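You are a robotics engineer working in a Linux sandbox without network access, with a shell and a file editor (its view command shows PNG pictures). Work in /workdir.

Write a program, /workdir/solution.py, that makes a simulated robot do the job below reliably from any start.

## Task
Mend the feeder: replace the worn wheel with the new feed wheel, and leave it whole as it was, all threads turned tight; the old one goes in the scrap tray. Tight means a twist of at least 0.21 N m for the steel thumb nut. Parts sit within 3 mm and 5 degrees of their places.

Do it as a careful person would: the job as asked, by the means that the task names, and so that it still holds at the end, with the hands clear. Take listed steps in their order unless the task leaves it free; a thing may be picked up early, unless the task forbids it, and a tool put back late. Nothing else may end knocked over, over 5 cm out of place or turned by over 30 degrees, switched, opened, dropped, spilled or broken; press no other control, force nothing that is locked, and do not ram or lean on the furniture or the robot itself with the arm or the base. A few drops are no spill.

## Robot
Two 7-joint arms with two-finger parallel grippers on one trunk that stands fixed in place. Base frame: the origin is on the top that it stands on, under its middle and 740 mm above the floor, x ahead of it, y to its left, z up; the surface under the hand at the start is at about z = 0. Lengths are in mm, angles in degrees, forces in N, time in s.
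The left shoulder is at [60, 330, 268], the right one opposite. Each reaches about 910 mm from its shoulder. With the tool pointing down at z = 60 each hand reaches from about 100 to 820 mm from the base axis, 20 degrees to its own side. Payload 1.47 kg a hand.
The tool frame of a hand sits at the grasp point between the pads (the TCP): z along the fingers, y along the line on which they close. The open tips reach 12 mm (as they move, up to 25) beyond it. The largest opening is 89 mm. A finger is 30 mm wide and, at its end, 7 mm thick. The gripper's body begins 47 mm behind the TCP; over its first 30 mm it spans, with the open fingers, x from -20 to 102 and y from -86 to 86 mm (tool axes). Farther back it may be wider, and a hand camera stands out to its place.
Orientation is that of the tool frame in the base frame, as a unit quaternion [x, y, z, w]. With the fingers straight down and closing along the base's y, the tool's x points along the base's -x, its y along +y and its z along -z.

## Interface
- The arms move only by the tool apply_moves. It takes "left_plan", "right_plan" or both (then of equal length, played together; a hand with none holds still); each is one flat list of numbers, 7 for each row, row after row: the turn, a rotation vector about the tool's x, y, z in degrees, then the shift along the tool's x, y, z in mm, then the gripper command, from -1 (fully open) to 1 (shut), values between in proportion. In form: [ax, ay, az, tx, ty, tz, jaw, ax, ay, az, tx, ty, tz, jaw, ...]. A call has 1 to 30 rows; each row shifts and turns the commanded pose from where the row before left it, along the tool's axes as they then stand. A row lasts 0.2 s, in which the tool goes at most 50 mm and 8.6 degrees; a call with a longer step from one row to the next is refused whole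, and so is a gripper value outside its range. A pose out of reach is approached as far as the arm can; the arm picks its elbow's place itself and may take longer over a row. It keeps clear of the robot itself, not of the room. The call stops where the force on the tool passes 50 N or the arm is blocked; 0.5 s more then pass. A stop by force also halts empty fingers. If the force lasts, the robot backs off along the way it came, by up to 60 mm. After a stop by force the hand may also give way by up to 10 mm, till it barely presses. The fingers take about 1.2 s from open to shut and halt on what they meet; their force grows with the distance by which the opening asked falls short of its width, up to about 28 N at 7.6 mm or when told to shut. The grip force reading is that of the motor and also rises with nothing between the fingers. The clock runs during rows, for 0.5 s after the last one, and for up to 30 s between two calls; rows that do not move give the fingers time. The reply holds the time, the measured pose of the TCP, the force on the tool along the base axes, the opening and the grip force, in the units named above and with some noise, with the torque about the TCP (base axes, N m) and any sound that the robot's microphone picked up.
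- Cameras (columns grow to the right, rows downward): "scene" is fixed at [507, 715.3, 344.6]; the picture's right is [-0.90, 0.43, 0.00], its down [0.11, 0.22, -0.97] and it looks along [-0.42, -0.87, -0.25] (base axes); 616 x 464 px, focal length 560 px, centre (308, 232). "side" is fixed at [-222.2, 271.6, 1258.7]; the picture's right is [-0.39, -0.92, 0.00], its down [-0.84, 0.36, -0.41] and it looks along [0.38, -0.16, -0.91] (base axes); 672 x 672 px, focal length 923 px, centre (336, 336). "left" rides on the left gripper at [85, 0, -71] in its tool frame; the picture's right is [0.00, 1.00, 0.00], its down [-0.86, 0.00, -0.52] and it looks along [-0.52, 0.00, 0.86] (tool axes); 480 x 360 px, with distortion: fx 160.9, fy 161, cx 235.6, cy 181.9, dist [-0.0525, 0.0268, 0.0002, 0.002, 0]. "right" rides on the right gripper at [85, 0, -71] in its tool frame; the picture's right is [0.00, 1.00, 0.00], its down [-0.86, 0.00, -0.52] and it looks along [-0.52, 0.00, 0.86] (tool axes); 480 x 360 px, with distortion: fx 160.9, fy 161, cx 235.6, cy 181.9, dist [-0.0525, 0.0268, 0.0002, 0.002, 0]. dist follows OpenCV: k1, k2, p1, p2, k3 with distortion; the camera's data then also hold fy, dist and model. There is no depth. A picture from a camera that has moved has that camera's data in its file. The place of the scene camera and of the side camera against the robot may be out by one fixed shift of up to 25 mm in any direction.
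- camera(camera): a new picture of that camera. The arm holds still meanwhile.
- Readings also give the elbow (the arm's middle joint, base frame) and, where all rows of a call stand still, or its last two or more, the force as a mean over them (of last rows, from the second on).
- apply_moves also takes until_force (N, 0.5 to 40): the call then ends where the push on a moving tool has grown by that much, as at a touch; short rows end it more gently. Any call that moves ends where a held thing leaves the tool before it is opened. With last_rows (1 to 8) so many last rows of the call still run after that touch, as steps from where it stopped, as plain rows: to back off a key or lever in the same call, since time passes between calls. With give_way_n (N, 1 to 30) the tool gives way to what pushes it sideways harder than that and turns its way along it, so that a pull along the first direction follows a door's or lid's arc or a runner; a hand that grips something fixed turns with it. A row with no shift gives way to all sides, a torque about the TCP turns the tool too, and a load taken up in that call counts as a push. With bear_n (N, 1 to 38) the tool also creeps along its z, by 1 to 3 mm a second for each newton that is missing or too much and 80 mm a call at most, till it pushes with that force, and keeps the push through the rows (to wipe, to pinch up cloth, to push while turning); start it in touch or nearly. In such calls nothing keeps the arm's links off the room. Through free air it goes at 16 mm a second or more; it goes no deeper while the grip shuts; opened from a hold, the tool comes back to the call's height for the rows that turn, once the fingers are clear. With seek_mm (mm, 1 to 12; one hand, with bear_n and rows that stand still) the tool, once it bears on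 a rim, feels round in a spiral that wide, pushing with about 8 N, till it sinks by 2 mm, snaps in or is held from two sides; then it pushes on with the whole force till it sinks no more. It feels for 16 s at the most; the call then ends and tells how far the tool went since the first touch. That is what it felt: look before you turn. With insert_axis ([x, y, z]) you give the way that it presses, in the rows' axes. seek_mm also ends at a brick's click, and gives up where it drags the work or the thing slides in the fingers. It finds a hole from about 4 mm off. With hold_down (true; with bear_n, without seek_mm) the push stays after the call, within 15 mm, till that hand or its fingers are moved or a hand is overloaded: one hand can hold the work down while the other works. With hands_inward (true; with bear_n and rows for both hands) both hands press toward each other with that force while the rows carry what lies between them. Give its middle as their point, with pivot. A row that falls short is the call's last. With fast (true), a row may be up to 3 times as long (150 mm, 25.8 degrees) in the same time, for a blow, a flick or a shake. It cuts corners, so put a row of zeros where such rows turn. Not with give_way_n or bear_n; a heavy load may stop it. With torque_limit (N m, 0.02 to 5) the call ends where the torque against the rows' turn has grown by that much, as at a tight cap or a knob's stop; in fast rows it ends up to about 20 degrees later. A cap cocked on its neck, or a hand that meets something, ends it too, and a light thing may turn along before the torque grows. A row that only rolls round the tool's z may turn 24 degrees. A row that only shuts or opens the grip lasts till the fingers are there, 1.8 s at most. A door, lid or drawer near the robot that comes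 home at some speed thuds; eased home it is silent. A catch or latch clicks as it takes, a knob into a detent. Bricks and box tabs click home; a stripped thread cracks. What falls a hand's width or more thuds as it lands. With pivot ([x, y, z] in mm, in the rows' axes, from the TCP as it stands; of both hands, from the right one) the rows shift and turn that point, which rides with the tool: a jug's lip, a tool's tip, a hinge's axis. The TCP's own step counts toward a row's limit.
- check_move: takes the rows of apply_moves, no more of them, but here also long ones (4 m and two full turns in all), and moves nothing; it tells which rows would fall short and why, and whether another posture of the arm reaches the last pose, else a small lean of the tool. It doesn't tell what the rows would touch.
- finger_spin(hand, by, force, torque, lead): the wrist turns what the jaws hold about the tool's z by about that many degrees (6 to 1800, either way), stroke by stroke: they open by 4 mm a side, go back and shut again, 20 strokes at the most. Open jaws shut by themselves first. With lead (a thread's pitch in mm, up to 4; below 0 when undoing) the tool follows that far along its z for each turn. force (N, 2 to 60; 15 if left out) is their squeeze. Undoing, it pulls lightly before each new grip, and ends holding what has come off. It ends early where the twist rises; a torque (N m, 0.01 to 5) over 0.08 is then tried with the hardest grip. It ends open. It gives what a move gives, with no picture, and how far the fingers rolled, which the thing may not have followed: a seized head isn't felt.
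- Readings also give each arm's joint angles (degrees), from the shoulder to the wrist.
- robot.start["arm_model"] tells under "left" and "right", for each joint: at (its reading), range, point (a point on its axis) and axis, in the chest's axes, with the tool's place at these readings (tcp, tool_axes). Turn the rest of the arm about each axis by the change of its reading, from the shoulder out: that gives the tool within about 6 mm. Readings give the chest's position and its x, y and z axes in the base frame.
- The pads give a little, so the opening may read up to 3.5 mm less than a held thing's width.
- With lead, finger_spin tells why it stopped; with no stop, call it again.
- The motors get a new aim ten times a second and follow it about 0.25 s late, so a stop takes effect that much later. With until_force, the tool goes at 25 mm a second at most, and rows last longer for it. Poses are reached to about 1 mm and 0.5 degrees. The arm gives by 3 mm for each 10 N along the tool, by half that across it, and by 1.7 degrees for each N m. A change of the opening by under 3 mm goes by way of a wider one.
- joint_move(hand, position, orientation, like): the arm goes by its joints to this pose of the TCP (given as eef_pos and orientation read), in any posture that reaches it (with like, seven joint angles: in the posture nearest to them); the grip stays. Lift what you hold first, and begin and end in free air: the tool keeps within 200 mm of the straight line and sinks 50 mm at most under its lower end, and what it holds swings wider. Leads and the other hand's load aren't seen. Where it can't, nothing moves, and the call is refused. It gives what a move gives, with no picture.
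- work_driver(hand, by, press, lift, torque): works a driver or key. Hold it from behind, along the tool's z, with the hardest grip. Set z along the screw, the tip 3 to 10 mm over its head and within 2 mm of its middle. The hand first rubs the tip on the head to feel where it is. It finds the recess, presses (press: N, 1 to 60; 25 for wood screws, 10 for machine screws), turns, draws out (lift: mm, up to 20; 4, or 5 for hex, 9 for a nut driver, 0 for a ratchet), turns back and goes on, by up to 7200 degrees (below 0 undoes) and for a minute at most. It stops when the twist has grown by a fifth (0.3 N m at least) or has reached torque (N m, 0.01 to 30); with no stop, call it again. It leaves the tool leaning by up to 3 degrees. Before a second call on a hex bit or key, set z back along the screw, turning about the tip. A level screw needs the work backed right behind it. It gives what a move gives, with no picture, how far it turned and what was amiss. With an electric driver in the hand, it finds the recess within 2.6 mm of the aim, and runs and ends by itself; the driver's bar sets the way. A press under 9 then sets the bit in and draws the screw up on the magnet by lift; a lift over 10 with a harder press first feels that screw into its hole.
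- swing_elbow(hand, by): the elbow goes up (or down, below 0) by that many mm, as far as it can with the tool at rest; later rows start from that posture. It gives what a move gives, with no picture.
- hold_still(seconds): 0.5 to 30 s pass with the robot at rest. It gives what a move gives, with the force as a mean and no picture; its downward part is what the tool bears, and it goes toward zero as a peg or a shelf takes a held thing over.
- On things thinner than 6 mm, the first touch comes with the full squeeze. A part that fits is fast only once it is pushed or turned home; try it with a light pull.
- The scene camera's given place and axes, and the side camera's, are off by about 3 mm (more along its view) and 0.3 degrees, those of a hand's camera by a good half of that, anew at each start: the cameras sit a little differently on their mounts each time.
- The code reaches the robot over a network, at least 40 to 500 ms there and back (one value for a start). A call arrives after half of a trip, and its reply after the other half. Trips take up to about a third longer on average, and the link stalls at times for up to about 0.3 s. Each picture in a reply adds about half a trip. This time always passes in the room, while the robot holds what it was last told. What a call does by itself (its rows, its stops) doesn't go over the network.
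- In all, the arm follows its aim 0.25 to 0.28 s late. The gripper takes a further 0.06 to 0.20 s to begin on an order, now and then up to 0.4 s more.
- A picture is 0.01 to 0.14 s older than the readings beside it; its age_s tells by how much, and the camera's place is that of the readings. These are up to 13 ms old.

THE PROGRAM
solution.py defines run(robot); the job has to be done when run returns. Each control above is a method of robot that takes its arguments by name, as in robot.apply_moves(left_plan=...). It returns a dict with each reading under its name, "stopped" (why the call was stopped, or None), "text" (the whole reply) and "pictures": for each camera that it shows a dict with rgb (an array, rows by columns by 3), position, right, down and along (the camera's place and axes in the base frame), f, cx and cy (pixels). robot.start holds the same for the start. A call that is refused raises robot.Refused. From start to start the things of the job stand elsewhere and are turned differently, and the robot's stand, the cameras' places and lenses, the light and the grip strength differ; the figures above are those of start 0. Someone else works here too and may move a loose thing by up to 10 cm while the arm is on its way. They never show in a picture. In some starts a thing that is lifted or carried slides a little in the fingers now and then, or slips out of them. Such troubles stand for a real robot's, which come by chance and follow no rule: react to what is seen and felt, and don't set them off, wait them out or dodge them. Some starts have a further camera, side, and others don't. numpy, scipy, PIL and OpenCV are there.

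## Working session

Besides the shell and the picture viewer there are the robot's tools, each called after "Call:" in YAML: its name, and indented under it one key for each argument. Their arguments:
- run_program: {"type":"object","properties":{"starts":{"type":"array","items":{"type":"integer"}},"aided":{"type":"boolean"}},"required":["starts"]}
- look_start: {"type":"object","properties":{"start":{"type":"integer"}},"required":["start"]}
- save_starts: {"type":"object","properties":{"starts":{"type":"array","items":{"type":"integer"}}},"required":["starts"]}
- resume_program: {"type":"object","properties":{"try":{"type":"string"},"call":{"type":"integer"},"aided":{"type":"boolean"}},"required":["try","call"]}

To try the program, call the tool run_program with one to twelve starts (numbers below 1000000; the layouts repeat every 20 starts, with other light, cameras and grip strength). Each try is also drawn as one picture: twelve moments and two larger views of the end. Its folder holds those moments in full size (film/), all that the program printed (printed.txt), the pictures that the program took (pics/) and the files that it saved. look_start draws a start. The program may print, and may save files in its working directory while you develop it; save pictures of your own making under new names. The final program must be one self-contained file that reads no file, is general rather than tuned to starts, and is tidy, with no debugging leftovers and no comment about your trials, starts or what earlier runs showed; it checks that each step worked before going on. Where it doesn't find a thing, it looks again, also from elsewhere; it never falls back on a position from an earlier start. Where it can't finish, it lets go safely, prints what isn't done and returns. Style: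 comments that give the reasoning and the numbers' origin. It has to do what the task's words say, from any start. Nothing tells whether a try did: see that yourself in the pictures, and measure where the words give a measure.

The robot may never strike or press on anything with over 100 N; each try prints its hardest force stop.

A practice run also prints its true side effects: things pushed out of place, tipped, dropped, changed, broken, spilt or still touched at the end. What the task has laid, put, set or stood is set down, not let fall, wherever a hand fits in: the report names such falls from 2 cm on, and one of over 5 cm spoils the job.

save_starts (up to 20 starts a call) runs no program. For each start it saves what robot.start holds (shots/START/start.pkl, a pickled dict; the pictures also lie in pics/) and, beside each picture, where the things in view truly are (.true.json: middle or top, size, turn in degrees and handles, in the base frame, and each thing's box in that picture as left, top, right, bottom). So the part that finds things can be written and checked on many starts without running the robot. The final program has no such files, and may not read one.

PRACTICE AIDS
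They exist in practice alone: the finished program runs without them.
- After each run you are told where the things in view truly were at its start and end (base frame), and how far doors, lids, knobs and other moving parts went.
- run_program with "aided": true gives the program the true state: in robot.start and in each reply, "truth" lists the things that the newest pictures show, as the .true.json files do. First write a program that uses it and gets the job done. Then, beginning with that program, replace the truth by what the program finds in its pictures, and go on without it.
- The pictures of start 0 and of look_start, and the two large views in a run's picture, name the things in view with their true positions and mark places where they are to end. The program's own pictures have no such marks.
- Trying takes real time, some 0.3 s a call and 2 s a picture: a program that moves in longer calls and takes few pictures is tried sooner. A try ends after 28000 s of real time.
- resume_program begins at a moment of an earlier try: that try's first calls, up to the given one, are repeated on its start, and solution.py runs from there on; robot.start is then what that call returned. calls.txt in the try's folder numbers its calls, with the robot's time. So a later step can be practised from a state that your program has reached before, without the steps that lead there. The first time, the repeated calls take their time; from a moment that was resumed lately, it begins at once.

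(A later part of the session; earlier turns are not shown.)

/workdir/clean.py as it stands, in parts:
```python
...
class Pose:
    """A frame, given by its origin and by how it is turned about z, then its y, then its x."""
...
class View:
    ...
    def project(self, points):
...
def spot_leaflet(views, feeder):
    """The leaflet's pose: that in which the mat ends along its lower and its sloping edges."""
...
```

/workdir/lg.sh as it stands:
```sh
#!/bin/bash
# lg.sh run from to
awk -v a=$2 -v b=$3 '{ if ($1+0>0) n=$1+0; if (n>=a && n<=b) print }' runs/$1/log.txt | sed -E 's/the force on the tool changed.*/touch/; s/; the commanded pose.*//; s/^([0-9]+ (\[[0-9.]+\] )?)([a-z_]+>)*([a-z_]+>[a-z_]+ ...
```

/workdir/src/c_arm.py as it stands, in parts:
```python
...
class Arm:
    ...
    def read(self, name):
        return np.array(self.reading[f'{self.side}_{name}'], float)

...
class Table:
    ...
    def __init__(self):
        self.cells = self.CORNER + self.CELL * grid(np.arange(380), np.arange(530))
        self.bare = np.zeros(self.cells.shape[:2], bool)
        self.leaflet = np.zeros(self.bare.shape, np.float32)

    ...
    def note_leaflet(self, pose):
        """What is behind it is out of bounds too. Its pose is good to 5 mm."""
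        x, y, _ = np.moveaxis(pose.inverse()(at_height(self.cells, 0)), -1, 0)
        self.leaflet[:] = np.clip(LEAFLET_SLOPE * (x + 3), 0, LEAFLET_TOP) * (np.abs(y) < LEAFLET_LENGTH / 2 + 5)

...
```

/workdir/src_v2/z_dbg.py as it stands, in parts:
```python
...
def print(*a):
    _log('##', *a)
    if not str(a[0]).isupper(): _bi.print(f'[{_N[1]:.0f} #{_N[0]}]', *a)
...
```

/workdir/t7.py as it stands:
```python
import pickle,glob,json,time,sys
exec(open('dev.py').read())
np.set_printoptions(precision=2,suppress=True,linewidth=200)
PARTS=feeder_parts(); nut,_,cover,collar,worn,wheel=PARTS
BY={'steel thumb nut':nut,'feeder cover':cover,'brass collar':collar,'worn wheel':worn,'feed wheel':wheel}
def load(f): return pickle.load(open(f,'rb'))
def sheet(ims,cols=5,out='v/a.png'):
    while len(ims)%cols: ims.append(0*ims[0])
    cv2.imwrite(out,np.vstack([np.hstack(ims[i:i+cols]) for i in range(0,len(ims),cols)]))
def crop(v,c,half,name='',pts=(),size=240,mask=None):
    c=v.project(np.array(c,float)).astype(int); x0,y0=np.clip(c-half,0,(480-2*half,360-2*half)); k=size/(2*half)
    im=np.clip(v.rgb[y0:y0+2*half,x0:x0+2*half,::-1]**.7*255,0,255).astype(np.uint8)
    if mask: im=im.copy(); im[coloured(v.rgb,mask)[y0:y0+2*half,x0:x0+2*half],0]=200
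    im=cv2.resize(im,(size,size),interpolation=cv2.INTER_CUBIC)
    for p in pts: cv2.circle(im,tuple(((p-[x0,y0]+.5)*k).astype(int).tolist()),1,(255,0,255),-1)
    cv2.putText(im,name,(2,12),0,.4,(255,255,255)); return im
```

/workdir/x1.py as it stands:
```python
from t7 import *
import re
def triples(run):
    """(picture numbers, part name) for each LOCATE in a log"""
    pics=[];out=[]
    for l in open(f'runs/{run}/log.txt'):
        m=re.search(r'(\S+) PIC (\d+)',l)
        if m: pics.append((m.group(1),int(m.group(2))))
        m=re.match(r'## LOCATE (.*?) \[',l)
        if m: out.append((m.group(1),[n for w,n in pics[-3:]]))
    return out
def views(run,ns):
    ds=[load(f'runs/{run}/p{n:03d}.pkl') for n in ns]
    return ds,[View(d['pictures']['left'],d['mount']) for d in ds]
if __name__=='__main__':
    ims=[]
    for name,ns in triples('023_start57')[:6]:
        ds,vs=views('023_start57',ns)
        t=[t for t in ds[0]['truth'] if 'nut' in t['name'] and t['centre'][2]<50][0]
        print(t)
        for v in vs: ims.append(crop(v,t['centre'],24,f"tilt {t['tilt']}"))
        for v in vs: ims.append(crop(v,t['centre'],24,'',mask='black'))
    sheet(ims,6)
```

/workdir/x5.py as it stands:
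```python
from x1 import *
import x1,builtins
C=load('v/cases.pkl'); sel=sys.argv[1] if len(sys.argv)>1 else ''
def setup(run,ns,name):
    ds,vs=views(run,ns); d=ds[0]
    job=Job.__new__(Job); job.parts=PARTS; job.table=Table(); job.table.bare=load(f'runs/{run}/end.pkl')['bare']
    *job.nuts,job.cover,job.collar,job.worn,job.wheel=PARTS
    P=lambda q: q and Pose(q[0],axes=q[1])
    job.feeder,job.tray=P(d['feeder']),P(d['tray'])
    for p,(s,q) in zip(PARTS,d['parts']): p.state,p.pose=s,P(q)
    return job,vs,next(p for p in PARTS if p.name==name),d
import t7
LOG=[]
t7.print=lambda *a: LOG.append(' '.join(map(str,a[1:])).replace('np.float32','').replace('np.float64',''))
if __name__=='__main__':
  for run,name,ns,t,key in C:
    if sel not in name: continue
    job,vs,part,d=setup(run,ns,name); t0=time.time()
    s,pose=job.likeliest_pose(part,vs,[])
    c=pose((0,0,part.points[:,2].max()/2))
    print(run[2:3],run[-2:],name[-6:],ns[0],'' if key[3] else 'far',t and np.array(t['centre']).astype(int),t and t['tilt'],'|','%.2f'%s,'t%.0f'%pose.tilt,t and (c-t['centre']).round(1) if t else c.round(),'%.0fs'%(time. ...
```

```bash
cd /workdir; ./lg.sh 026_start97 398 436 230 | grep -v "views_round"; ./lg.sh 026_start97 448 460 230| grep -v "views_round"; ./lg.sh 026_start97 474 508 230| grep -v "views_round"
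```

```text
398 [598.7] travel>move>_play2 [291.0, 87.2, 170.7] h203.5 tl [-0.2  0.1] F [0.7, -0.5, 0.9] Tz 0.01 w 88.5 g 0.1  
401 [601.5] travel>move>_play2 [333.7, 63.1, 170.8] h-84.2 tl [ 0.1 -0.1] F [-0.1, -0.1, 0.6] Tz 0.01 w 88.5 g 0.1  
404 [604.5] travel>move>_play2 [367.9, 104.7, 169.4] h3.7 tl [ 0.  -0.2] F [-0.3, 0.0, 0.3] Tz 0.0 w 88.5 g 0.0  
407 [607.3] travel>move>_play2 [339.7, 141.9, 170.8] h76.4 tl [ 0.2 -0. ] F [1.0, -0.1, 0.8] Tz 0.0 w 88.5 g 0.1  
## SEARCH 0.77 92 [(np.float64(0.6), 0, 0), (np.float64(0.77), 90, -1)]
## LOCATE collar [395.32   2.73   9.8 ] 90 10 0.77
410 [618.1] travel>move>_play2 [349.4, -10.1, 170.4] h207.5 tl [-0.1  0.1] F [0.2, -0.9, 0.1] Tz -0.01 w 88.5 g 0.1  
411 [619.0] travel>move>_play2 [350.4, -15.3, 169.7] h200.1 tl [-0.2  0.2] F [0.2, 0.2, 0.6] Tz 0.02 w 88.5 g 0.1  
414 [621.6] travel>move>_play2 [390.8, -40.1, 170.9] h-87.9 tl [-0.1 -0.1] F [0.4, -0.2, -0.4] Tz 0.01 w 88.5 g 0.0  
417 [624.7] travel>move>_play2 [426.6, -1.7, 171.1] h-2.6 tl [-0.  -0.1] F [-0.1, 0.3, -0.7] Tz 0.0 w 88.5 g 0.0  
420 [627.5] travel>move>_play2 [404.7, 36.5, 170.8] h69.6 tl [ 0.3 -0.1] F [-0.2, 0.0, 0.3] Tz 0.02 w 88.5 g 0.0  
## SEARCH 0.8 95 [(np.float64(0.65), 0, 0), (np.float64(0.79), 90, -1)]
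## LOCATE collar [395.21   3.1    9.8 ] 90 6 0.79
423 [635.3] travel>move>_play2 [411.7, -3.5, 170.8] h-23.7 tl [13.3 -5.6] F [-0.3, -0.3, 0.9] Tz 0.0 w 36.4 g 0.1  
424 [636.5] settle>move>_play2 [408.3, -3.7, 68.3] h-23.5 tl [13.7 -6. ] F [0.4, -0.4, 0.2] Tz 0.01 w 36.4 g 0.1  
425 [637.4] settle>move>_play2 [411.4, -3.4, 67.6] h-23.5 tl [13.2 -6.1] F [-1.0, 0.2, -0.5] Tz 0.02 w 36.4 g 0.0  
426 [638.1] settle>move>_play2 [411.3, -3.4, 68.9] h-23.5 tl [13.8 -6. ] F [-0.1, -0.2, 0.2] Tz 0.01 w 36.4 g 0.0  
427 [640.7] reach_round>feel>_play2 [410.8, -3.8, 39.7] h-23.6 tl [13.7 -6. ] F [-1.0, 0.2, 0.9] Tz 0.01 w 36.4 g 0.1  
428 [641.5] settle>move>_play2 [410.8, -3.7, 41.9] h-23.5 tl [13.8 -6. ] F [0.1, -0.1, -0.6] Tz 0.01 w 36.4 g 0.1  
429 [642.8] close_on>jaws>_play2 [410.8, -3.9, 42.0] h-23.5 tl [13.7 -6.1] F [0.2, 0.2, 0.3] Tz 0.02 w 0.3 g 21.7  
## Trouble: the fingers did not close on the collar.
430 [644.0] recover>jaws>_play2 [410.8, -3.8, 41.9] h-23.5 tl [13.8 -6. ] F [-0.7, 0.5, -1.0] Tz -0.01 w 12.1 g 0.1  
431 [649.8] recover>feel>_play2 [411.5, -4.1, 170.3] h-23.5 tl [13.7 -6.1] F [-0.4, 0.0, -0.3] Tz 0.0 w 12.1 g 0.1  
432 [651.4] unfold>unfold>_play2 [410.6, -3.8, 348.4] h-23.5 tl [13.7 -6. ] F [-0.4, -0.6, 0.0] Tz -0.01 w 12.1 g 0.1  
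433 [653.1] unfold>unfold>_play2 [290.4, 108.1, 351.3] h-23.5 tl [13.8 -6. ] F [0.4, -0.2, 0.0] Tz -0.01 w 12.1 g 0.1  
434 [654.4] recover>unfold>unfold [290.4, 100.2, 350.1] h-0.0 tl [-0.1  0.1] F [-0.9, -0.3, -0.2] Tz 0.03 w 12.1 g 0.1  
436 [659.3] travel>move>_play2 [351.3, -14.8, 349.7] h199.9 tl [-0.1 -0.1] F [0.8, 0.3, 0.6] Tz -0.04 w 88.8 g 0.0  
449 [675.1] travel>move>_play2 [406.3, 16.9, 171.4] h36.6 tl [-12.1  -8.8] F [0.4, -0.3, 0.0] Tz 0.05 w 35.5 g 0.2  
450 [676.3] settle>move>_play2 [387.5, 0.8, 66.7] h36.8 tl [-12.   -8.8] F [0.1, 1.0, 1.5] Tz -0.01 w 35.5 g 0.0  
451 [677.1] settle>move>_play2 [382.4, -1.1, 67.7] h36.7 tl [-11.5  -8.7] F [-0.2, -0.4, 0.4] Tz 0.0 w 35.5 g 0.1  
452 [677.9] settle>move>_play2 [383.2, -0.8, 68.3] h37.3 tl [-12.   -8.9] F [0.9, 0.9, -0.2] Tz 0.0 w 35.5 g 0.1  
453 [680.5] reach_round>feel>_play2 [377.3, -6.9, 42.5] h37.1 tl [-12.   -8.8] F [0.1, 1.1, 0.0] Tz -0.02 w 35.5 g 0.2  
454 [681.2] settle>move>_play2 [378.1, -4.8, 40.7] h36.7 tl [-12.   -9.4] F [-0.2, -0.9, 0.6] Tz 0.0 w 35.5 g 0.0  
455 [682.6] close_on>jaws>_play2 [378.0, -4.7, 40.7] h36.7 tl [-12.   -9.4] F [-0.2, 0.6, -0.1] Tz 0.02 w 0.3 g 22.8  
## Trouble: the fingers did not close on the collar.
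456 [683.8] recover>jaws>_play2 [378.0, -4.7, 40.6] h36.7 tl [-12.   -9.4] F [-0.4, -0.2, -0.6] Tz -0.01 w 11.9 g 0.0  
457 [689.8] recover>feel>_play2 [405.9, 16.4, 171.7] h36.7 tl [-12.   -9.4] F [1.2, 0.3, 1.2] Tz -0.02 w 11.9 g 0.0  
458 [691.3] unfold>unfold>_play2 [405.9, 16.8, 348.6] h36.7 tl [-11.9  -9.2] F [-0.3, 0.1, -0.4] Tz -0.04 w 11.9 g 0.0  
459 [692.9] unfold>unfold>_play2 [294.1, 115.7, 353.8] h36.7 tl [-11.9  -9.3] F [-0.6, -0.2, -0.7] Tz 0.0 w 11.9 g 0.0  
460 [694.4] recover>unfold>unfold [290.2, 99.8, 350.0] h-0.1 tl [ 0.2 -0.1] F [0.6, -0.2, 0.3] Tz -0.03 w 11.9 g 0.0  
475 [718.9] travel>move>_play2 [407.6, -0.9, 169.4] h-29.4 tl [13. -7.] F [0.1, -0.1, 0.8] Tz 0.03 w 35.5 g 0.1  
476 [720.2] settle>move>_play2 [408.3, -1.3, 65.6] h-28.9 tl [12.8 -7.3] F [0.9, 0.0, -0.8] Tz 0.02 w 35.4 g 0.0  
477 [721.1] settle>move>_play2 [409.0, 0.8, 69.0] h-29.2 tl [12.8 -7.3] F [-0.5, -0.4, -0.5] Tz 0.01 w 35.4 g 0.2  
478 [721.9] settle>move>_play2 [410.1, 0.5, 69.7] h-28.7 tl [13.3 -7.2] F [0.6, 0.2, -0.7] Tz -0.01 w 35.4 g 0.1  
479 [722.7] settle>move>_play2 [408.2, 0.4, 68.1] h-29.4 tl [12.8 -7.3] F [-1.0, 0.4, -0.1] Tz 0.01 w 35.1 g 0.0  
480 [725.2] reach_round>feel>_play2 [408.7, 1.2, 42.7] h-29.4 tl [12.8 -7.3] F [0.4, 1.0, -0.3] Tz -0.02 w 35.1 g 0.0  
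481 [726.0] settle>move>_play2 [409.7, -0.2, 41.0] h-29.4 tl [12.6 -7. ] F [0.3, 0.5, 0.0] Tz 0.0 w 35.1 g 0.1  
482 [727.4] close_on>jaws>_play2 [409.2, -0.0, 41.0] h-29.4 tl [12.6 -7. ] F [-0.2, -1.0, -0.7] Tz 0.01 w 0.0 g 19.9  
## Trouble: the fingers did not close on the collar.
483 [728.5] recover>jaws>_play2 [409.3, -0.2, 41.1] h-29.4 tl [12.6 -7. ] F [1.0, 0.7, -0.3] Tz 0.0 w 12.1 g 0.0  
484 [734.3] recover>feel>_play2 [407.5, 0.5, 168.4] h-29.3 tl [12.9 -7. ] F [-0.3, 0.9, -0.2] Tz -0.01 w 12.1 g 0.1  
485 [735.9] unfold>unfold>_play2 [405.0, -0.5, 347.2] h-29.3 tl [12.7 -7. ] F [0.0, -1.4, -0.4] Tz 0.03 w 12.1 g 0.1  
486 [737.3] unfold>unfold>_play2 [291.4, 108.5, 352.9] h-29.3 tl [13.  -7.2] F [-0.3, 0.8, 0.1] Tz 0.0 w 12.1 g 0.2  
487 [738.5] recover>unfold>unfold [290.3, 99.6, 349.8] h0.3 tl [-0.1 -0.1] F [0.1, 0.4, -0.1] Tz 0.02 w 12.1 g 0.2  
489 [743.2] travel>move>_play2 [367.0, -9.7, 349.9] h201.6 tl [0.1 0.2] F [-0.8, -0.3, 0.1] Tz 0.01 w 88.3 g 0.1  
490 [744.7] travel>move>_play2 [367.3, -10.4, 171.3] h202.1 tl [-0.1  0.1] F [0.3, -1.3, 0.2] Tz 0.0 w 88.3 g 0.1  
493 [747.4] travel>move>_play2 [407.0, -30.9, 170.3] h-85.6 tl [ 0. -0.] F [0.5, -0.4, -0.1] Tz 0.01 w 88.3 g 0.1  
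496 [750.4] travel>move>_play2 [439.3, 4.8, 170.7] h-0.7 tl [ 0.1 -0.2] F [0.5, -0.4, 0.1] Tz -0.01 w 88.3 g 0.0  
499 [753.2] travel>move>_play2 [419.6, 45.1, 170.4] h71.4 tl [ 0.3 -0.2] F [-0.2, -0.2, 0.6] Tz -0.02 w 88.3 g 0.0  
## SEARCH 0.79 93 [(np.float64(0.66), 0, 0), (np.float64(0.79), 90, -1), (np.float64(0.51), 0, 8), (np.float64(0.55), 90, 7)]
## LOCATE collar [389.55   8.08   9.8 ] 90 3 0.79
502 [764.0] travel>move>_play2 [402.1, -1.5, 170.0] h-41.9 tl [10.8 -9.6] F [-0.3, -0.7, -0.2] Tz -0.03 w 36.3 g 0.1  
503 [765.2] settle>move>_play2 [402.6, -3.3, 70.7] h-41.8 tl [11.  -9.7] F [-0.5, 0.4, -0.1] Tz 0.01 w 36.3 g 0.0  
504 [765.9] settle>move>_play2 [402.1, -2.9, 67.7] h-41.9 tl [ 11.  -10.3] F [0.2, -1.7, -0.5] Tz 0.03 w 36.3 g 0.0  
505 [768.3] reach_round>feel>_play2 [401.2, -4.4, 36.9] h-42.0 tl [ 10.9 -10.3] F [-0.1, 0.0, -1.0] Tz 0.05 w 36.3 g 0.0  
506 [769.1] settle>move>_play2 [401.7, -2.1, 42.5] h-41.8 tl [11.1 -9.8] F [0.4, -0.3, 0.4] Tz 0.0 w 36.3 g 0.1  
507 [769.9] settle>move>_play2 [402.7, -3.9, 40.8] h-41.8 tl [11.1 -9.8] F [0.3, -0.2, -0.5] Tz 0.06 w 36.3 g 0.1  
508 [770.6] settle>move>_play2 [402.6, -2.7, 40.7] h-41.8 tl [11.1 -9.8] F [0.5, -0.3, 0.1] Tz -0.01 w 36.3 g 0.0  
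```

```bash
cd /workdir; grep -n "PIC" runs/026_start97/log.txt | sed -n 55,75p | cut -c1-260; cat > l4.py <<'E'
from x5 import *
run=sys.argv[1]; name=sys.argv[2]; ns=list(map(int,sys.argv[3].split(','))); half=int(sys.argv[4]) if len(sys.argv)>4 else 50
job,vs,part,d=setup(run,ns,name)
ds=[load(f'runs/{run}/p{n:03d}.pkl') for n in ns]
print(job.feeder.place,job.feeder.yaw)
NAME={'first thumb nut':'steel thumb nut','second thumb nut':'steel thumb nut','cover':'feeder cover','collar':'brass collar','worn wheel':'worn wheel','feed wheel':'feed wheel'}
c=np.array(list(map(float,sys.argv[5].split(',')))) if len(sys.argv)>5 else None
ts=[t for e in ds for t in e['truth'] if t['name']==NAME[name]]
for t in ts[:3]: print(t)
if c is None: c=ts[0]['centre']
ims=[]
for v in vs:
    e=np.vstack([np.linspace(a,b,40) for a,b in (((-85,-111,8),(70,-111,8)),((70,-111,8),(70,111,8)),((70,111,8),(-85,111,8)),((-85,111,8),(-85,-111,8)))])
    ims.append(crop(v,c,half,'',v.project(job.feeder(e)),400))
for v in vs: ims.append(crop(v,c,half,'',(),400,mask=part.colour))
sheet(ims,len(vs))
E
```

```text
444:467 put_on>fetch>locate>views_round>look PIC 55 [(' cover', 409, 365, 14, 6, 0), (' wheel', 320, 130, 57, 29, 0), ('collar', 395, 9, 11, -90, 90), ('collar', 373, 130, 75, -90, 0), ('mb nut', 306, 290, 8, 73, 0), ('mb nut', 304, -39, 8, 12, 0), (' wheel', 
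446:470 put_on>fetch>locate>views_round>look PIC 56 [(' cover', 409, 365, 14, 6, 0), (' wheel', 320, 130, 57, 29, 0), ('collar', 395, 9, 11, -90, 90), ('collar', 373, 130, 75, -90, 0), ('mb nut', 306, 290, 8, 73, 0), ('mb nut', 304, -39, 8, 12, 0), (' wheel', 
448:473 put_on>fetch>locate>views_round>look PIC 57 [(' cover', 409, 365, 14, 6, 0), (' wheel', 320, 130, 57, 29, 0), ('collar', 395, 9, 11, -90, 90), ('collar', 373, 130, 75, -90, 0), ('mb nut', 306, 290, 8, 73, 0), ('mb nut', 304, -39, 8, 12, 0), (' wheel', 
467:491 put_on>fetch>locate>views_round>look PIC 58 [(' cover', 409, 365, 14, 6, 0), (' wheel', 320, 130, 57, 29, 0), ('collar', 390, 9, 11, -90, 90), ('collar', 373, 130, 75, -90, 0), ('mb nut', 306, 290, 8, 73, 0), ('mb nut', 304, -39, 8, 12, 0), (' wheel', 
469:494 put_on>fetch>locate>views_round>look PIC 59 [(' cover', 409, 365, 14, 6, 0), (' wheel', 320, 130, 57, 29, 0), ('collar', 390, 9, 11, -90, 90), ('collar', 373, 130, 75, -90, 0), ('mb nut', 306, 290, 8, 73, 0), ('mb nut', 304, -39, 8, 12, 0), (' wheel', 
471:497 put_on>fetch>locate>views_round>look PIC 60 [(' cover', 409, 365, 14, 6, 0), (' wheel', 320, 130, 57, 29, 0), ('collar', 390, 9, 11, -90, 90), ('collar', 373, 130, 75, -90, 0), ('mb nut', 306, 290, 8, 73, 0), ('mb nut', 304, -39, 8, 12, 0), (' wheel', 
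473:500 put_on>fetch>locate>views_round>look PIC 61 [(' cover', 409, 365, 14, 6, 0), (' wheel', 320, 130, 57, 29, 0), ('collar', 390, 9, 11, -90, 90), ('collar', 373, 130, 75, -90, 0), ('mb nut', 306, 290, 8, 73, 0), ('mb nut', 304, -39, 8, 12, 0), (' wheel', 
492:518 put_on>fetch>locate>views_round>look PIC 62 [(' cover', 409, 365, 14, 6, 0), (' wheel', 320, 130, 57, 29, 0), ('collar', 384, 9, 11, -90, 90), ('collar', 373, 130, 75, -90, 0), ('mb nut', 306, 290, 8, 73, 0), ('mb nut', 304, -39, 8, 12, 0), (' wheel', 
494:521 put_on>fetch>locate>views_round>look PIC 63 [(' cover', 409, 365, 14, 6, 0), (' wheel', 320, 130, 57, 29, 0), ('collar', 384, 9, 11, -90, 90), ('collar', 373, 130, 75, -90, 0), ('mb nut', 306, 290, 8, 73, 0), ('mb nut', 304, -39, 8, 12, 0), (' wheel', 
496:524 put_on>fetch>locate>views_round>look PIC 64 [(' cover', 409, 365, 14, 6, 0), (' wheel', 320, 130, 57, 29, 0), ('collar', 384, 9, 11, -90, 90), ('collar', 373, 130, 75, -90, 0), ('mb nut', 306, 290, 8, 73, 0), ('mb nut', 304, -39, 8, 12, 0), (' wheel', 
498:527 put_on>fetch>locate>views_round>look PIC 65 [(' cover', 409, 365, 14, 6, 0), (' wheel', 320, 130, 57, 29, 0), ('collar', 384, 9, 11, -90, 90), ('collar', 373, 130, 75, -90, 0), ('mb nut', 306, 290, 8, 73, 0), ('mb nut', 304, -39, 8, 12, 0), (' wheel', 
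```

```bash
cd /workdir; python3 l4.py 026_start97 collar 54,55,56,57 50 395,9,11
```

```text
[342.74 129.44   0.  ] 0.12980877016752282
{'name': 'brass collar', 'centre': [395.0, 9.0, 11.0], 'size': [22.0, 22.0, 17.0], 'yaw': -90.0, 'tilt': 90, 'foot_top_z': [-4.0, 26.0]}
{'name': 'brass collar', 'centre': [373.0, 130.0, 75.0], 'size': [22.0, 22.0, 17.0], 'yaw': -90.0, 'tilt': 0, 'foot_top_z': [66.0, 83.0]}
{'name': 'brass collar', 'centre': [395.0, 9.0, 11.0], 'size': [22.0, 22.0, 17.0], 'yaw': -90.0, 'tilt': 90, 'foot_top_z': [-4.0, 26.0]}
```

View /workdir/v/a.png

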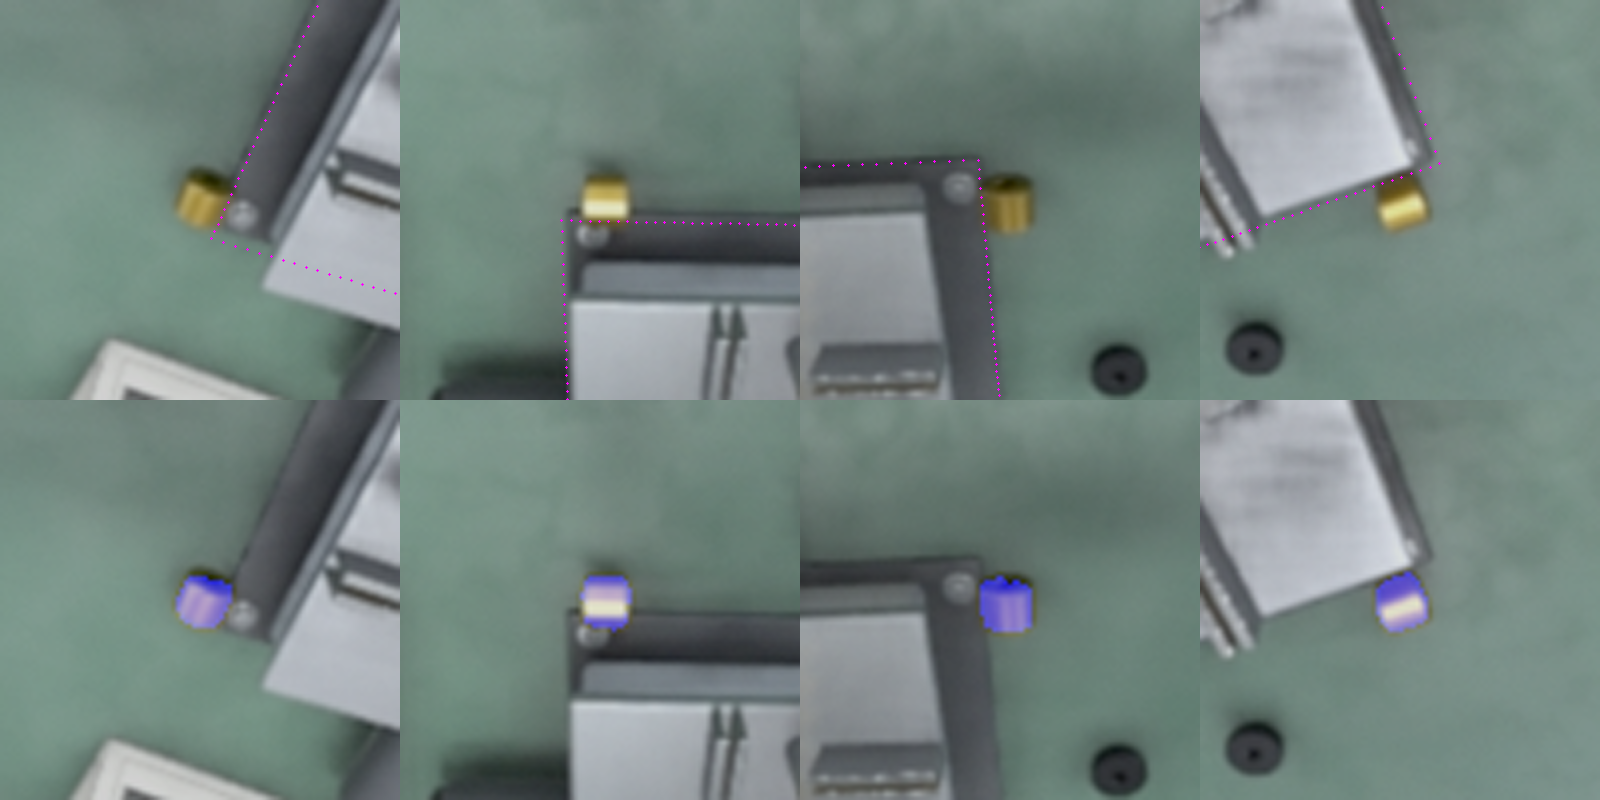

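```bash
cd /workdir; for r in 86 94 83; do echo == $r; grep -n "DROP\|Trouble\|LOCATE\|SEARCH" runs/026_start$r/log.txt | sed 's/np.float64//g; s/np.float32//g' | cut -c1-200 | tail -32; done
```

```text
== 86
169:## DROP cover [ -0.6   84.71 170.2 ]
171:## Trouble: the part slipped in the fingers.
185:## SEARCH 0.91 1 [((0.75), 0, 16)]
186:## LOCATE cover [270.19 374.81  23.52] 1 78 0.83
197:## Trouble: the fingers did not close on the cover.
212:## SEARCH 0.9 0 [((0.76), 0, 16)]
213:## LOCATE cover [270.09 371.86  23.77] 0 -152 0.82
222:## Trouble: the fingers did not close on the cover.
237:## SEARCH 0.9 0 [((0.75), 0, 16)]
238:## LOCATE cover [269.77 371.78  23.6 ] 0 140 0.82
247:## Trouble: the fingers did not close on the cover.
262:## SEARCH 0.9 0 [((0.77), 0, 16)]
263:## LOCATE cover [270.23 371.94  23.58] 0 57 0.82
273:## Trouble: the fingers did not close on the cover.
288:## SEARCH 0.9 0 [((0.76), 0, 16)]
289:## LOCATE cover [270.2  372.13  24.03] 0 112 0.82
299:## Trouble: the fingers did not close on the cover.
== 94
606:## Trouble: the fingers have no room at the collar.
619:## SEARCH 0.49 154 []
620:## LOCATE collar [370.43 611.69  -0.79] 154 -14 0.41
629:## SEARCH 0.47 117 []
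630:## LOCATE collar [418.25 549.4    1.5 ] 117 129 0.39
640:## SEARCH 0.47 86 []
641:## LOCATE collar [419.21 550.45   0.56] 86 -146 0.39
654:## SEARCH 0.45 57 []
664:## SEARCH 0.47 64 []
665:## LOCATE collar [291.94 448.66   0.78] 64 -51 0.39
675:## SEARCH 0.5 82 []
676:## LOCATE collar [370.03 611.84  -2.55] 82 -143 0.42
685:## SEARCH 0.46 76 [((0.31), 0, 0), ((0.36), 90, -1)]
686:## LOCATE collar [369.25 611.46   4.51] 76 128 0.38
687:## SEARCH 0.45 56 []
696:## Trouble: the fingers did not close on the collar.
711:## SEARCH 0.48 25 []
712:## LOCATE collar [367.5  613.22   0.72] 25 151 0.4
721:## SEARCH 0.46 134 []
722:## LOCATE collar [416.26 553.58   3.69] 134 134 0.38
732:## SEARCH 0.48 90 []
733:## LOCATE collar [417.75 554.05   0.79] 90 38 0.4
746:## SEARCH 0.46 124 []
756:## SEARCH 0.48 108 []
757:## LOCATE collar [293.37 448.54  -0.01] 108 135 0.4
767:## SEARCH 0.46 146 []
768:## LOCATE collar [291.86 449.27  -0.54] 146 161 0.38
769:## SEARCH 0.46 56 []
778:## SEARCH 0.45 95 []
779:## LOCATE collar [241.88 509.53   0.83] 95 45 0.37
780:## SEARCH 0.42 8 [((0.3), 0, 66), ((0.36), 90, 65)]
789:## Trouble: the fingers did not close on the collar.
== 83
167:## DROP worn wheel [  29.68 -194.32  137.  ]
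169:## Trouble: the part slipped in the fingers.
182:## SEARCH 0.41 63 []
183:## LOCATE worn wheel [171.68 -62.06   1.74] 63 9 0.33
192:## SEARCH 0.39 26 [((0.23), 0, 0), ((0.29), 90, -1)]
193:## LOCATE worn wheel [174.01 -66.54  18.58] 26 2 0.31
206:## SEARCH 0.21 154 [((0.12), 0, 0), ((0.18), 90, -1)]
209:## Trouble: the left arm did not get to [440.   3. 170.]: stopped in row 4 (left hand): the force on the tool passed its limit at 66 N (the readings are from after the stop); the commanded pose is
220:## SEARCH 0.42 117 []
221:## LOCATE worn wheel [171.68 -62.59   1.47] 117 -174 0.34
230:## SEARCH 0.39 30 [((0.21), 0, 0), ((0.27), 90, -1)]
231:## LOCATE worn wheel [174.12 -66.57  18.75] 30 0 0.31
244:## SEARCH 0.24 29 [((0.14), 0, 0), ((0.2), 90, -1)]
247:## Trouble: the left arm did not get to [440.  34. 170.]: stopped in row 4 (left hand): the force on the tool passed its limit at 75 N (the readings are from after the stop); the commanded pose is
258:## SEARCH 0.42 59 []
259:## LOCATE worn wheel [171.66 -62.82   4.39] 59 5 0.34
268:## SEARCH 0.37 151 [((0.22), 0, 0), ((0.28), 90, -1)]
269:## LOCATE worn wheel [174.26 -66.85  18.67] 151 179 0.29
282:## SEARCH 0.23 148 [((0.14), 0, 0), ((0.21), 90, -1)]
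285:## Trouble: the left arm did not get to [440.  61. 170.]: stopped in row 4 (left hand): the force on the tool passed its limit at 67 N (the readings are from after the stop); the commanded pose is
296:## SEARCH 0.44 21 [((0.3), 0, 0), ((0.29), 90, -1)]
297:## LOCATE worn wheel [174.4  -65.59  16.79] 21 15 0.36
306:## SEARCH 0.38 151 [((0.23), 0, 0), ((0.29), 90, -1)]
307:## LOCATE worn wheel [174.78 -66.14  19.5 ] 151 177 0.3
320:## SEARCH 0.24 92 [((0.16), 0, 0), ((0.23), 90, -1)]
323:## Trouble: the left arm did not get to [440.  83. 170.]: stopped in row 4 (left hand): the force on the tool passed its limit at 50 N (the readings are from after the stop); the commanded pose is
334:## SEARCH 0.42 15 [((0.29), 0, 0), ((0.29), 90, -1)]
335:## LOCATE worn wheel [174.43 -65.15  16.58] 15 10 0.34
344:## SEARCH 0.36 36 [((0.21), 0, 0), ((0.28), 90, -1)]
345:## LOCATE worn wheel [179.04 -74.91  24.8 ] 90 111 0.28
358:## SEARCH 0.23 35 [((0.14), 0, 0), ((0.21), 90, -1)]
361:## Trouble: the left arm did not get to [440.  74. 170.]: stopped in row 4 (left hand): the force on the tool passed its limit at 51 N (the readings are from after the stop); the commanded pose is
```

```bash
cd /workdir; grep -n "PIC" runs/026_start86/log.txt | sed -n 14,24p | cut -c1-260;  grep -n "PIC" runs/026_start83/log.txt | sed -n 14,24p | cut -c1-280; grep -n "DROP\|Trouble\|LOCATE\|SEARCH\|PIC" runs/026_start94/log.txt | sed 's/np.float64//g; s/np.float32//g' | cut -c1-280 | awk '/DROP/{n++} n>=1' | grep -A14 "DROP" | tail -42
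```

```text
209:215 take_off>locate>views_round>look PIC 14 [(' cover', 271, 371, 14, -2, 180), (' wheel', 77, 218, 9, -60, 0), ('collar', 220, 180, 75, -90, 0), ('collar', 273, 180, 75, -90, 0), ('mb nut', 277, 391, 8, -31, 0), ('mb nut', 197, 20, 8, -28, 0), (' wheel', 
211:218 take_off>locate>views_round>look PIC 15 [(' cover', 271, 371, 14, -2, 180), (' wheel', 77, 218, 9, -60, 0), ('collar', 220, 180, 75, -90, 0), ('mb nut', 277, 391, 8, -31, 0), ('mb nut', 197, 20, 8, -28, 0), (' wheel', 220, 180, 57, -90, 0)]
230:236 take_off>locate>views_round>look PIC 16 [(' cover', 271, 371, 14, -2, 180), (' wheel', 77, 218, 9, -60, 0), ('collar', 220, 180, 75, -90, 0), ('collar', 273, 180, 75, -90, 0), ('mb nut', 277, 391, 8, -31, 0), ('mb nut', 197, 20, 8, -28, 0), (' wheel', 
232:239 take_off>locate>views_round>look PIC 17 [(' cover', 271, 371, 14, -2, 180), (' wheel', 77, 218, 9, -60, 0), ('collar', 220, 180, 75, -90, 0), ('collar', 273, 180, 75, -90, 0), ('mb nut', 277, 391, 8, -31, 0), ('mb nut', 197, 20, 8, -28, 0), (' wheel', 
234:242 take_off>locate>views_round>look PIC 18 [(' cover', 271, 371, 14, -2, 180), (' wheel', 77, 218, 9, -60, 0), ('collar', 220, 180, 75, -90, 0), ('collar', 273, 180, 75, -90, 0), ('mb nut', 277, 391, 8, -31, 0), ('mb nut', 197, 20, 8, -28, 0), (' wheel', 
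236:245 take_off>locate>views_round>look PIC 19 [(' cover', 271, 371, 14, -2, 180), (' wheel', 77, 218, 9, -60, 0), ('collar', 220, 180, 75, -90, 0), ('mb nut', 277, 391, 8, -31, 0), ('mb nut', 197, 20, 8, -28, 0), (' wheel', 220, 180, 57, -90, 0)]
255:263 take_off>locate>views_round>look PIC 20 [(' cover', 271, 371, 14, -2, 180), (' wheel', 77, 218, 9, -60, 0), ('collar', 220, 180, 75, -90, 0), ('collar', 273, 180, 75, -90, 0), ('mb nut', 277, 391, 8, -31, 0), ('mb nut', 197, 20, 8, -28, 0), (' wheel', 
257:266 take_off>locate>views_round>look PIC 21 [(' cover', 271, 371, 14, -2, 180), (' wheel', 77, 218, 9, -60, 0), ('collar', 220, 180, 75, -90, 0), ('collar', 273, 180, 75, -90, 0), ('mb nut', 277, 391, 8, -31, 0), ('mb nut', 197, 20, 8, -28, 0), (' wheel', 
259:269 take_off>locate>views_round>look PIC 22 [(' cover', 271, 371, 14, -2, 180), (' wheel', 77, 218, 9, -60, 0), ('collar', 220, 180, 75, -90, 0), ('collar', 273, 180, 75, -90, 0), ('mb nut', 277, 391, 8, -31, 0), ('mb nut', 197, 20, 8, -28, 0), (' wheel', 
261:272 take_off>locate>views_round>look PIC 23 [(' cover', 271, 371, 14, -2, 180), (' wheel', 77, 218, 9, -60, 0), ('collar', 220, 180, 75, -90, 0), ('mb nut', 277, 391, 8, -31, 0), ('mb nut', 197, 20, 8, -28, 0), (' wheel', 220, 180, 57, -90, 0)]
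281:291 take_off>locate>views_round>look PIC 24 [(' cover', 271, 371, 14, -2, 180), (' wheel', 77, 218, 9, -60, 0), ('collar', 220, 180, 75, -90, 0), ('collar', 273, 180, 75, -90, 0), ('mb nut', 277, 391, 8, -31, 0), ('mb nut', 197, 20, 8, -28, 0), (' wheel', 
189:195 scrap>locate>views_round>look PIC 14 [(' cover', 184, 500, 14, 53, 0), (' wheel', 136, -68, 9, 161, 0), ('collar', 261, 259, 9, -109, 0), ('collar', 173, 130, 75, -90, 0), ('mb nut', 261, 395, 8, -123, 0), ('mb nut', 230, -25, 8, 168, 0), (' wheel', 173, -67, 21, -90, 31)
191:198 scrap>locate>views_round>look PIC 15 [(' cover', 184, 500, 14, 53, 0), (' wheel', 136, -68, 9, 161, 0), ('collar', 173, 130, 75, -90, 0), ('mb nut', 261, 395, 8, -123, 0), ('mb nut', 230, -25, 8, 168, 0), (' wheel', 173, -67, 21, -90, 31), ('p tray', 178, -239, 14, -87, 0
195:200 scrap>locate>overviews>look_from>look PIC 16 [(' cover', 184, 500, 14, 53, 0), (' wheel', 136, -68, 9, 161, 0), ('collar', 261, 259, 9, -109, 0), ('collar', 173, 130, 75, -90, 0), ('mb nut', 261, 395, 8, -123, 0), ('mb nut', 230, -25, 8, 168, 0), (' wheel', 173, -67, 21, 
197:202 scrap>locate>overviews>look_from>look PIC 17 [(' cover', 184, 500, 14, 53, 0), (' wheel', 136, -68, 9, 161, 0), ('collar', 261, 259, 9, -109, 0), ('collar', 173, 130, 75, -90, 0), ('mb nut', 261, 395, 8, -123, 0), ('mb nut', 230, -25, 8, 168, 0)]
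199:204 scrap>locate>overviews>look_from>look PIC 18 [(' cover', 184, 500, 14, 53, 0), (' wheel', 136, -68, 9, 161, 0), ('collar', 173, 130, 75, -90, 0), ('mb nut', 261, 395, 8, -123, 0), ('mb nut', 230, -25, 8, 168, 0), (' wheel', 173, -67, 21, -90, 31), ('p tray', 178, -239, 14
201:206 scrap>locate>overviews>look_from>look PIC 19 [(' cover', 184, 500, 14, 53, 0), (' wheel', 136, -68, 9, 161, 0), ('collar', 261, 259, 9, -109, 0), ('collar', 173, 130, 75, -90, 0), ('mb nut', 261, 395, 8, -123, 0), ('mb nut', 230, -25, 8, 168, 0), (' wheel', 173, -67, 21, 
203:208 scrap>locate>overviews>look_from>look PIC 20 [(' cover', 184, 500, 14, 53, 0), (' wheel', 136, -68, 9, 161, 0), ('collar', 261, 259, 9, -109, 0), ('collar', 173, 130, 75, -90, 0), ('mb nut', 261, 395, 8, -123, 0), ('mb nut', 230, -25, 8, 168, 0), (' wheel', 173, -67, 21, 
205:210 scrap>locate>overviews>look_from>look PIC 21 [(' cover', 184, 500, 14, 53, 0), (' wheel', 136, -68, 9, 161, 0), ('collar', 261, 259, 9, -109, 0), ('collar', 173, 130, 75, -90, 0), ('mb nut', 261, 395, 8, -123, 0), ('mb nut', 230, -25, 8, 168, 0), (' wheel', 173, -67, 21, 
215:220 scrap>locate>views_round>look PIC 22 [(' cover', 184, 500, 14, 53, 0), (' wheel', 136, -68, 9, 161, 0), ('collar', 261, 259, 9, -109, 0), ('collar', 173, 130, 75, -90, 0), ('mb nut', 261, 395, 8, -123, 0), ('mb nut', 230, -25, 8, 168, 0), (' wheel', 173, -67, 21, -90, 31)
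219:225 scrap>locate>views_round>look PIC 23 [(' cover', 184, 500, 14, 53, 0), (' wheel', 136, -68, 9, 161, 0), ('mb nut', 261, 395, 8, -123, 0), ('mb nut', 230, -25, 8, 168, 0), (' wheel', 173, -67, 21, -90, 31), ('p tray', 178, -239, 14, -87, 0)]
223:228 scrap>locate>views_round>look PIC 24 [(' cover', 184, 500, 14, 53, 0), (' wheel', 136, -68, 9, 161, 0), ('collar', 261, 259, 9, -109, 0), ('collar', 173, 130, 75, -90, 0), ('mb nut', 261, 395, 8, -123, 0), ('mb nut', 230, -25, 8, 168, 0), (' wheel', 173, -67, 21, -90, 31)
224:## DROP feed wheel [ 11.13 -61.69 137.  ]
226:## Trouble: the part slipped in the fingers.
234:240 put_on>fetch>locate>views_round>look PIC 15 [(' cover', 332, 531, 14, 36, 0), (' wheel', 322, 170, 64, 14, 28), ('collar', 333, 393, 9, -77, 0), ('collar', 323, 230, 75, -90, 0), ('mb nut', 260, 423, 8, -43, 0), ('mb nut', 305, 65, 8, -149, 0), (' wheel', 255, -51, 13, -1
236:243 put_on>fetch>locate>views_round>look PIC 16 [(' cover', 332, 531, 14, 36, 0), (' wheel', 322, 170, 64, 14, 28), ('collar', 333, 393, 9, -77, 0), ('collar', 323, 230, 75, -90, 0), ('mb nut', 260, 423, 8, -43, 0), ('mb nut', 305, 65, 8, -149, 0), (' wheel', 255, -51, 13, -1
238:246 put_on>fetch>locate>views_round>look PIC 17 [(' cover', 332, 531, 14, 36, 0), (' wheel', 322, 170, 64, 14, 28), ('collar', 333, 393, 9, -77, 0), ('collar', 323, 230, 75, -90, 0), ('mb nut', 260, 423, 8, -43, 0), ('mb nut', 305, 65, 8, -149, 0), (' wheel', 255, -51, 13, -1
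240:249 put_on>fetch>locate>views_round>look PIC 18 [(' cover', 332, 531, 14, 36, 0), (' wheel', 322, 170, 64, 14, 28), ('collar', 333, 393, 9, -77, 0), ('collar', 323, 230, 75, -90, 0), ('mb nut', 260, 423, 8, -43, 0), ('mb nut', 305, 65, 8, -149, 0), (' wheel', 255, -51, 13, -1
241:## SEARCH 0.77 155 [((0.32), 0, 43), ((0.42), 90, 42)]
242:## LOCATE feed wheel [322.45 169.65  64.37] 155 -172 0.69
245:253 put_on>fetch>locate>views_round>look PIC 19 [(' cover', 332, 531, 14, 36, 0), (' wheel', 322, 170, 64, 14, 28), ('collar', 333, 393, 9, -77, 0), ('collar', 323, 230, 75, -90, 0), ('mb nut', 260, 423, 8, -43, 0), ('mb nut', 305, 65, 8, -149, 0), (' wheel', 255, -51, 13, -1
247:256 put_on>fetch>locate>views_round>look PIC 20 [(' cover', 332, 531, 14, 36, 0), (' wheel', 322, 170, 64, 14, 28), ('collar', 333, 393, 9, -77, 0), ('collar', 323, 230, 75, -90, 0), ('mb nut', 260, 423, 8, -43, 0), ('mb nut', 305, 65, 8, -149, 0), (' wheel', 255, -51, 13, -1
249:259 put_on>fetch>locate>views_round>look PIC 21 [(' cover', 332, 531, 14, 36, 0), (' wheel', 322, 170, 64, 14, 28), ('collar', 333, 393, 9, -77, 0), ('collar', 323, 230, 75, -90, 0), ('mb nut', 260, 423, 8, -43, 0), ('mb nut', 305, 65, 8, -149, 0), (' wheel', 255, -51, 13, -1
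251:262 put_on>fetch>locate>views_round>look PIC 22 [(' cover', 332, 531, 14, 36, 0), (' wheel', 322, 170, 64, 14, 28), ('collar', 333, 393, 9, -77, 0), ('collar', 323, 230, 75, -90, 0), ('mb nut', 260, 423, 8, -43, 0), ('mb nut', 305, 65, 8, -149, 0), (' wheel', 255, -51, 13, -1
252:## SEARCH 0.75 158 [((0.36), 0, 43), ((0.47), 90, 42)]
253:## LOCATE feed wheel [322.84 169.08  64.09] 158 165 0.67
264:## Trouble: the part slipped in the fingers.
--
333:## DROP collar [-22.5    0.03 128.5 ]
335:## Trouble: the part slipped in the fingers.
343:355 put_on>fetch>locate>views_round>look PIC 33 [(' cover', 332, 531, 14, 36, 0), (' wheel', 270, 230, 57, 31, 0), ('collar', 270, 230, 75, -82, 0), ('collar', 323, 230, 75, -86, 0), ('mb nut', 260, 423, 8, -43, 0), ('mb nut', 305, 65, 8, -149, 0), (' wheel', 255, -51, 13, -1
345:358 put_on>fetch>locate>views_round>look PIC 34 [(' cover', 332, 531, 14, 36, 0), (' wheel', 270, 230, 57, 31, 0), ('collar', 270, 230, 75, -82, 0), ('collar', 323, 230, 75, -86, 0), ('mb nut', 260, 423, 8, -43, 0), ('mb nut', 305, 65, 8, -149, 0), (' wheel', 255, -51, 13, -1
347:361 put_on>fetch>locate>views_round>look PIC 35 [(' cover', 332, 531, 14, 36, 0), (' wheel', 270, 230, 57, 31, 0), ('collar', 270, 230, 75, -82, 0), ('collar', 323, 230, 75, -86, 0), ('mb nut', 260, 423, 8, -43, 0), ('mb nut', 305, 65, 8, -149, 0), (' wheel', 255, -51, 13, -1
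349:364 put_on>fetch>locate>views_round>look PIC 36 [(' cover', 332, 531, 14, 36, 0), (' wheel', 270, 230, 57, 31, 0), ('collar', 270, 230, 75, -82, 0), ('collar', 323, 230, 75, -86, 0), ('mb nut', 260, 423, 8, -43, 0), ('mb nut', 305, 65, 8, -149, 0), (' wheel', 255, -51, 13, -1
350:## SEARCH 0.46 12 [((0.33), 0, 66), ((0.36), 90, 65)]
351:## LOCATE collar [270.32 229.98  76.74] 12 81 0.38
353:366 put_on>fetch>locate>overviews>look_from>look PIC 37 [(' cover', 332, 531, 14, 36, 0), (' wheel', 270, 230, 57, 31, 0), ('collar', 270, 230, 75, -82, 0), ('collar', 323, 230, 75, -86, 0), ('mb nut', 260, 423, 8, -43, 0), ('mb nut', 305, 65, 8, -149, 0), (' wheel', 255, -51
355:368 put_on>fetch>locate>overviews>look_from>look PIC 38 [(' cover', 332, 531, 14, 36, 0), (' wheel', 270, 230, 57, 31, 0), ('collar', 270, 230, 75, -82, 0), ('collar', 323, 230, 75, -86, 0), ('mb nut', 260, 423, 8, -43, 0), ('mb nut', 305, 65, 8, -149, 0), (' wheel', 255, -51
357:370 put_on>fetch>locate>overviews>look_from>look PIC 39 [(' cover', 332, 531, 14, 36, 0), (' wheel', 270, 230, 57, 31, 0), ('collar', 270, 230, 75, -82, 0), ('collar', 323, 230, 75, -86, 0), ('mb nut', 260, 423, 8, -43, 0), ('mb nut', 305, 65, 8, -149, 0), (' wheel', 255, -51
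359:372 put_on>fetch>locate>overviews>look_from>look PIC 40 [(' cover', 332, 531, 14, 36, 0), (' wheel', 270, 230, 57, 31, 0), ('collar', 270, 230, 75, -82, 0), ('collar', 323, 230, 75, -86, 0), ('mb nut', 260, 423, 8, -43, 0), ('mb nut', 305, 65, 8, -149, 0), (' wheel', 255, -51
361:374 put_on>fetch>locate>overviews>look_from>look PIC 41 [(' cover', 332, 531, 14, 36, 0), (' wheel', 270, 230, 57, 31, 0), ('collar', 270, 230, 75, -82, 0), ('collar', 323, 230, 75, -86, 0), ('mb nut', 260, 423, 8, -43, 0), ('mb nut', 305, 65, 8, -149, 0), (' wheel', 255, -51
363:376 put_on>fetch>locate>overviews>look_from>look PIC 42 [(' cover', 332, 531, 14, 36, 0), (' wheel', 270, 230, 57, 31, 0), ('collar', 270, 230, 75, -82, 0), ('collar', 323, 230, 75, -86, 0), ('mb nut', 260, 423, 8, -43, 0), ('mb nut', 305, 65, 8, -149, 0), (' wheel', 255, -51
364:## SEARCH 0.47 128 []
```

```bash
cd /workdir; cat >> x5.py <<'E'
E
python3 - <<'E'
import re
s=open('/workdir/x5.py').read()
s=s.replace("    return job,vs,next","""    job.leaflet=leaflet_of(run); job.table.note_leaflet(job.leaflet)
    return job,vs,next""").replace("def setup(","""def leaflet_of(run):
    for n in range(1,8):
        for t in load(f'runs/{run}/p{n:03d}.pkl').get('truth',[]):
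            if t['name']=='leaflet': return Pose([*t['centre'][:2],0],t['yaw']+90)@Pose((-96.5,0,0))
    d=load(f'runs/{run}/p007.pkl'); return spot_leaflet(views(run,range(1,6))[1],Pose(d['feeder'][0]))
def setup(""")
open('/workdir/x5.py','w').write(s)
E
python3 l4.py 026_start94 collar 33,34,35,36 40 270,230,75 >/dev/null; cp v/a.png v/b.png; python3 l4.py 026_start83 "worn wheel" 12,13,14,15 50 173,-67,21; python3 -c "
import cv2,numpy as np
cv2.imwrite('v/a.png',cv2.resize(np.vstack([cv2.imread('v/b.png'),cv2.imread('v/a.png')]),None,fx=.8,fy=.8))"
```

```text
[143.47 130.09   0.  ] -0.10815438106265113
{'name': 'worn wheel', 'centre': [173.0, -67.0, 21.0], 'size': [52.0, 52.0, 18.0], 'yaw': -90.0, 'tilt': 31, 'foot_top_z': [-1.0, 43.0]}
{'name': 'worn wheel', 'centre': [173.0, -67.0, 21.0], 'size': [52.0, 52.0, 18.0], 'yaw': -90.0, 'tilt': 31, 'foot_top_z': [-1.0, 43.0]}
{'name': 'worn wheel', 'centre': [173.0, -67.0, 21.0], 'size': [52.0, 52.0, 18.0], 'yaw': -90.0, 'tilt': 31, 'foot_top_z': [-1.0, 43.0]}
```

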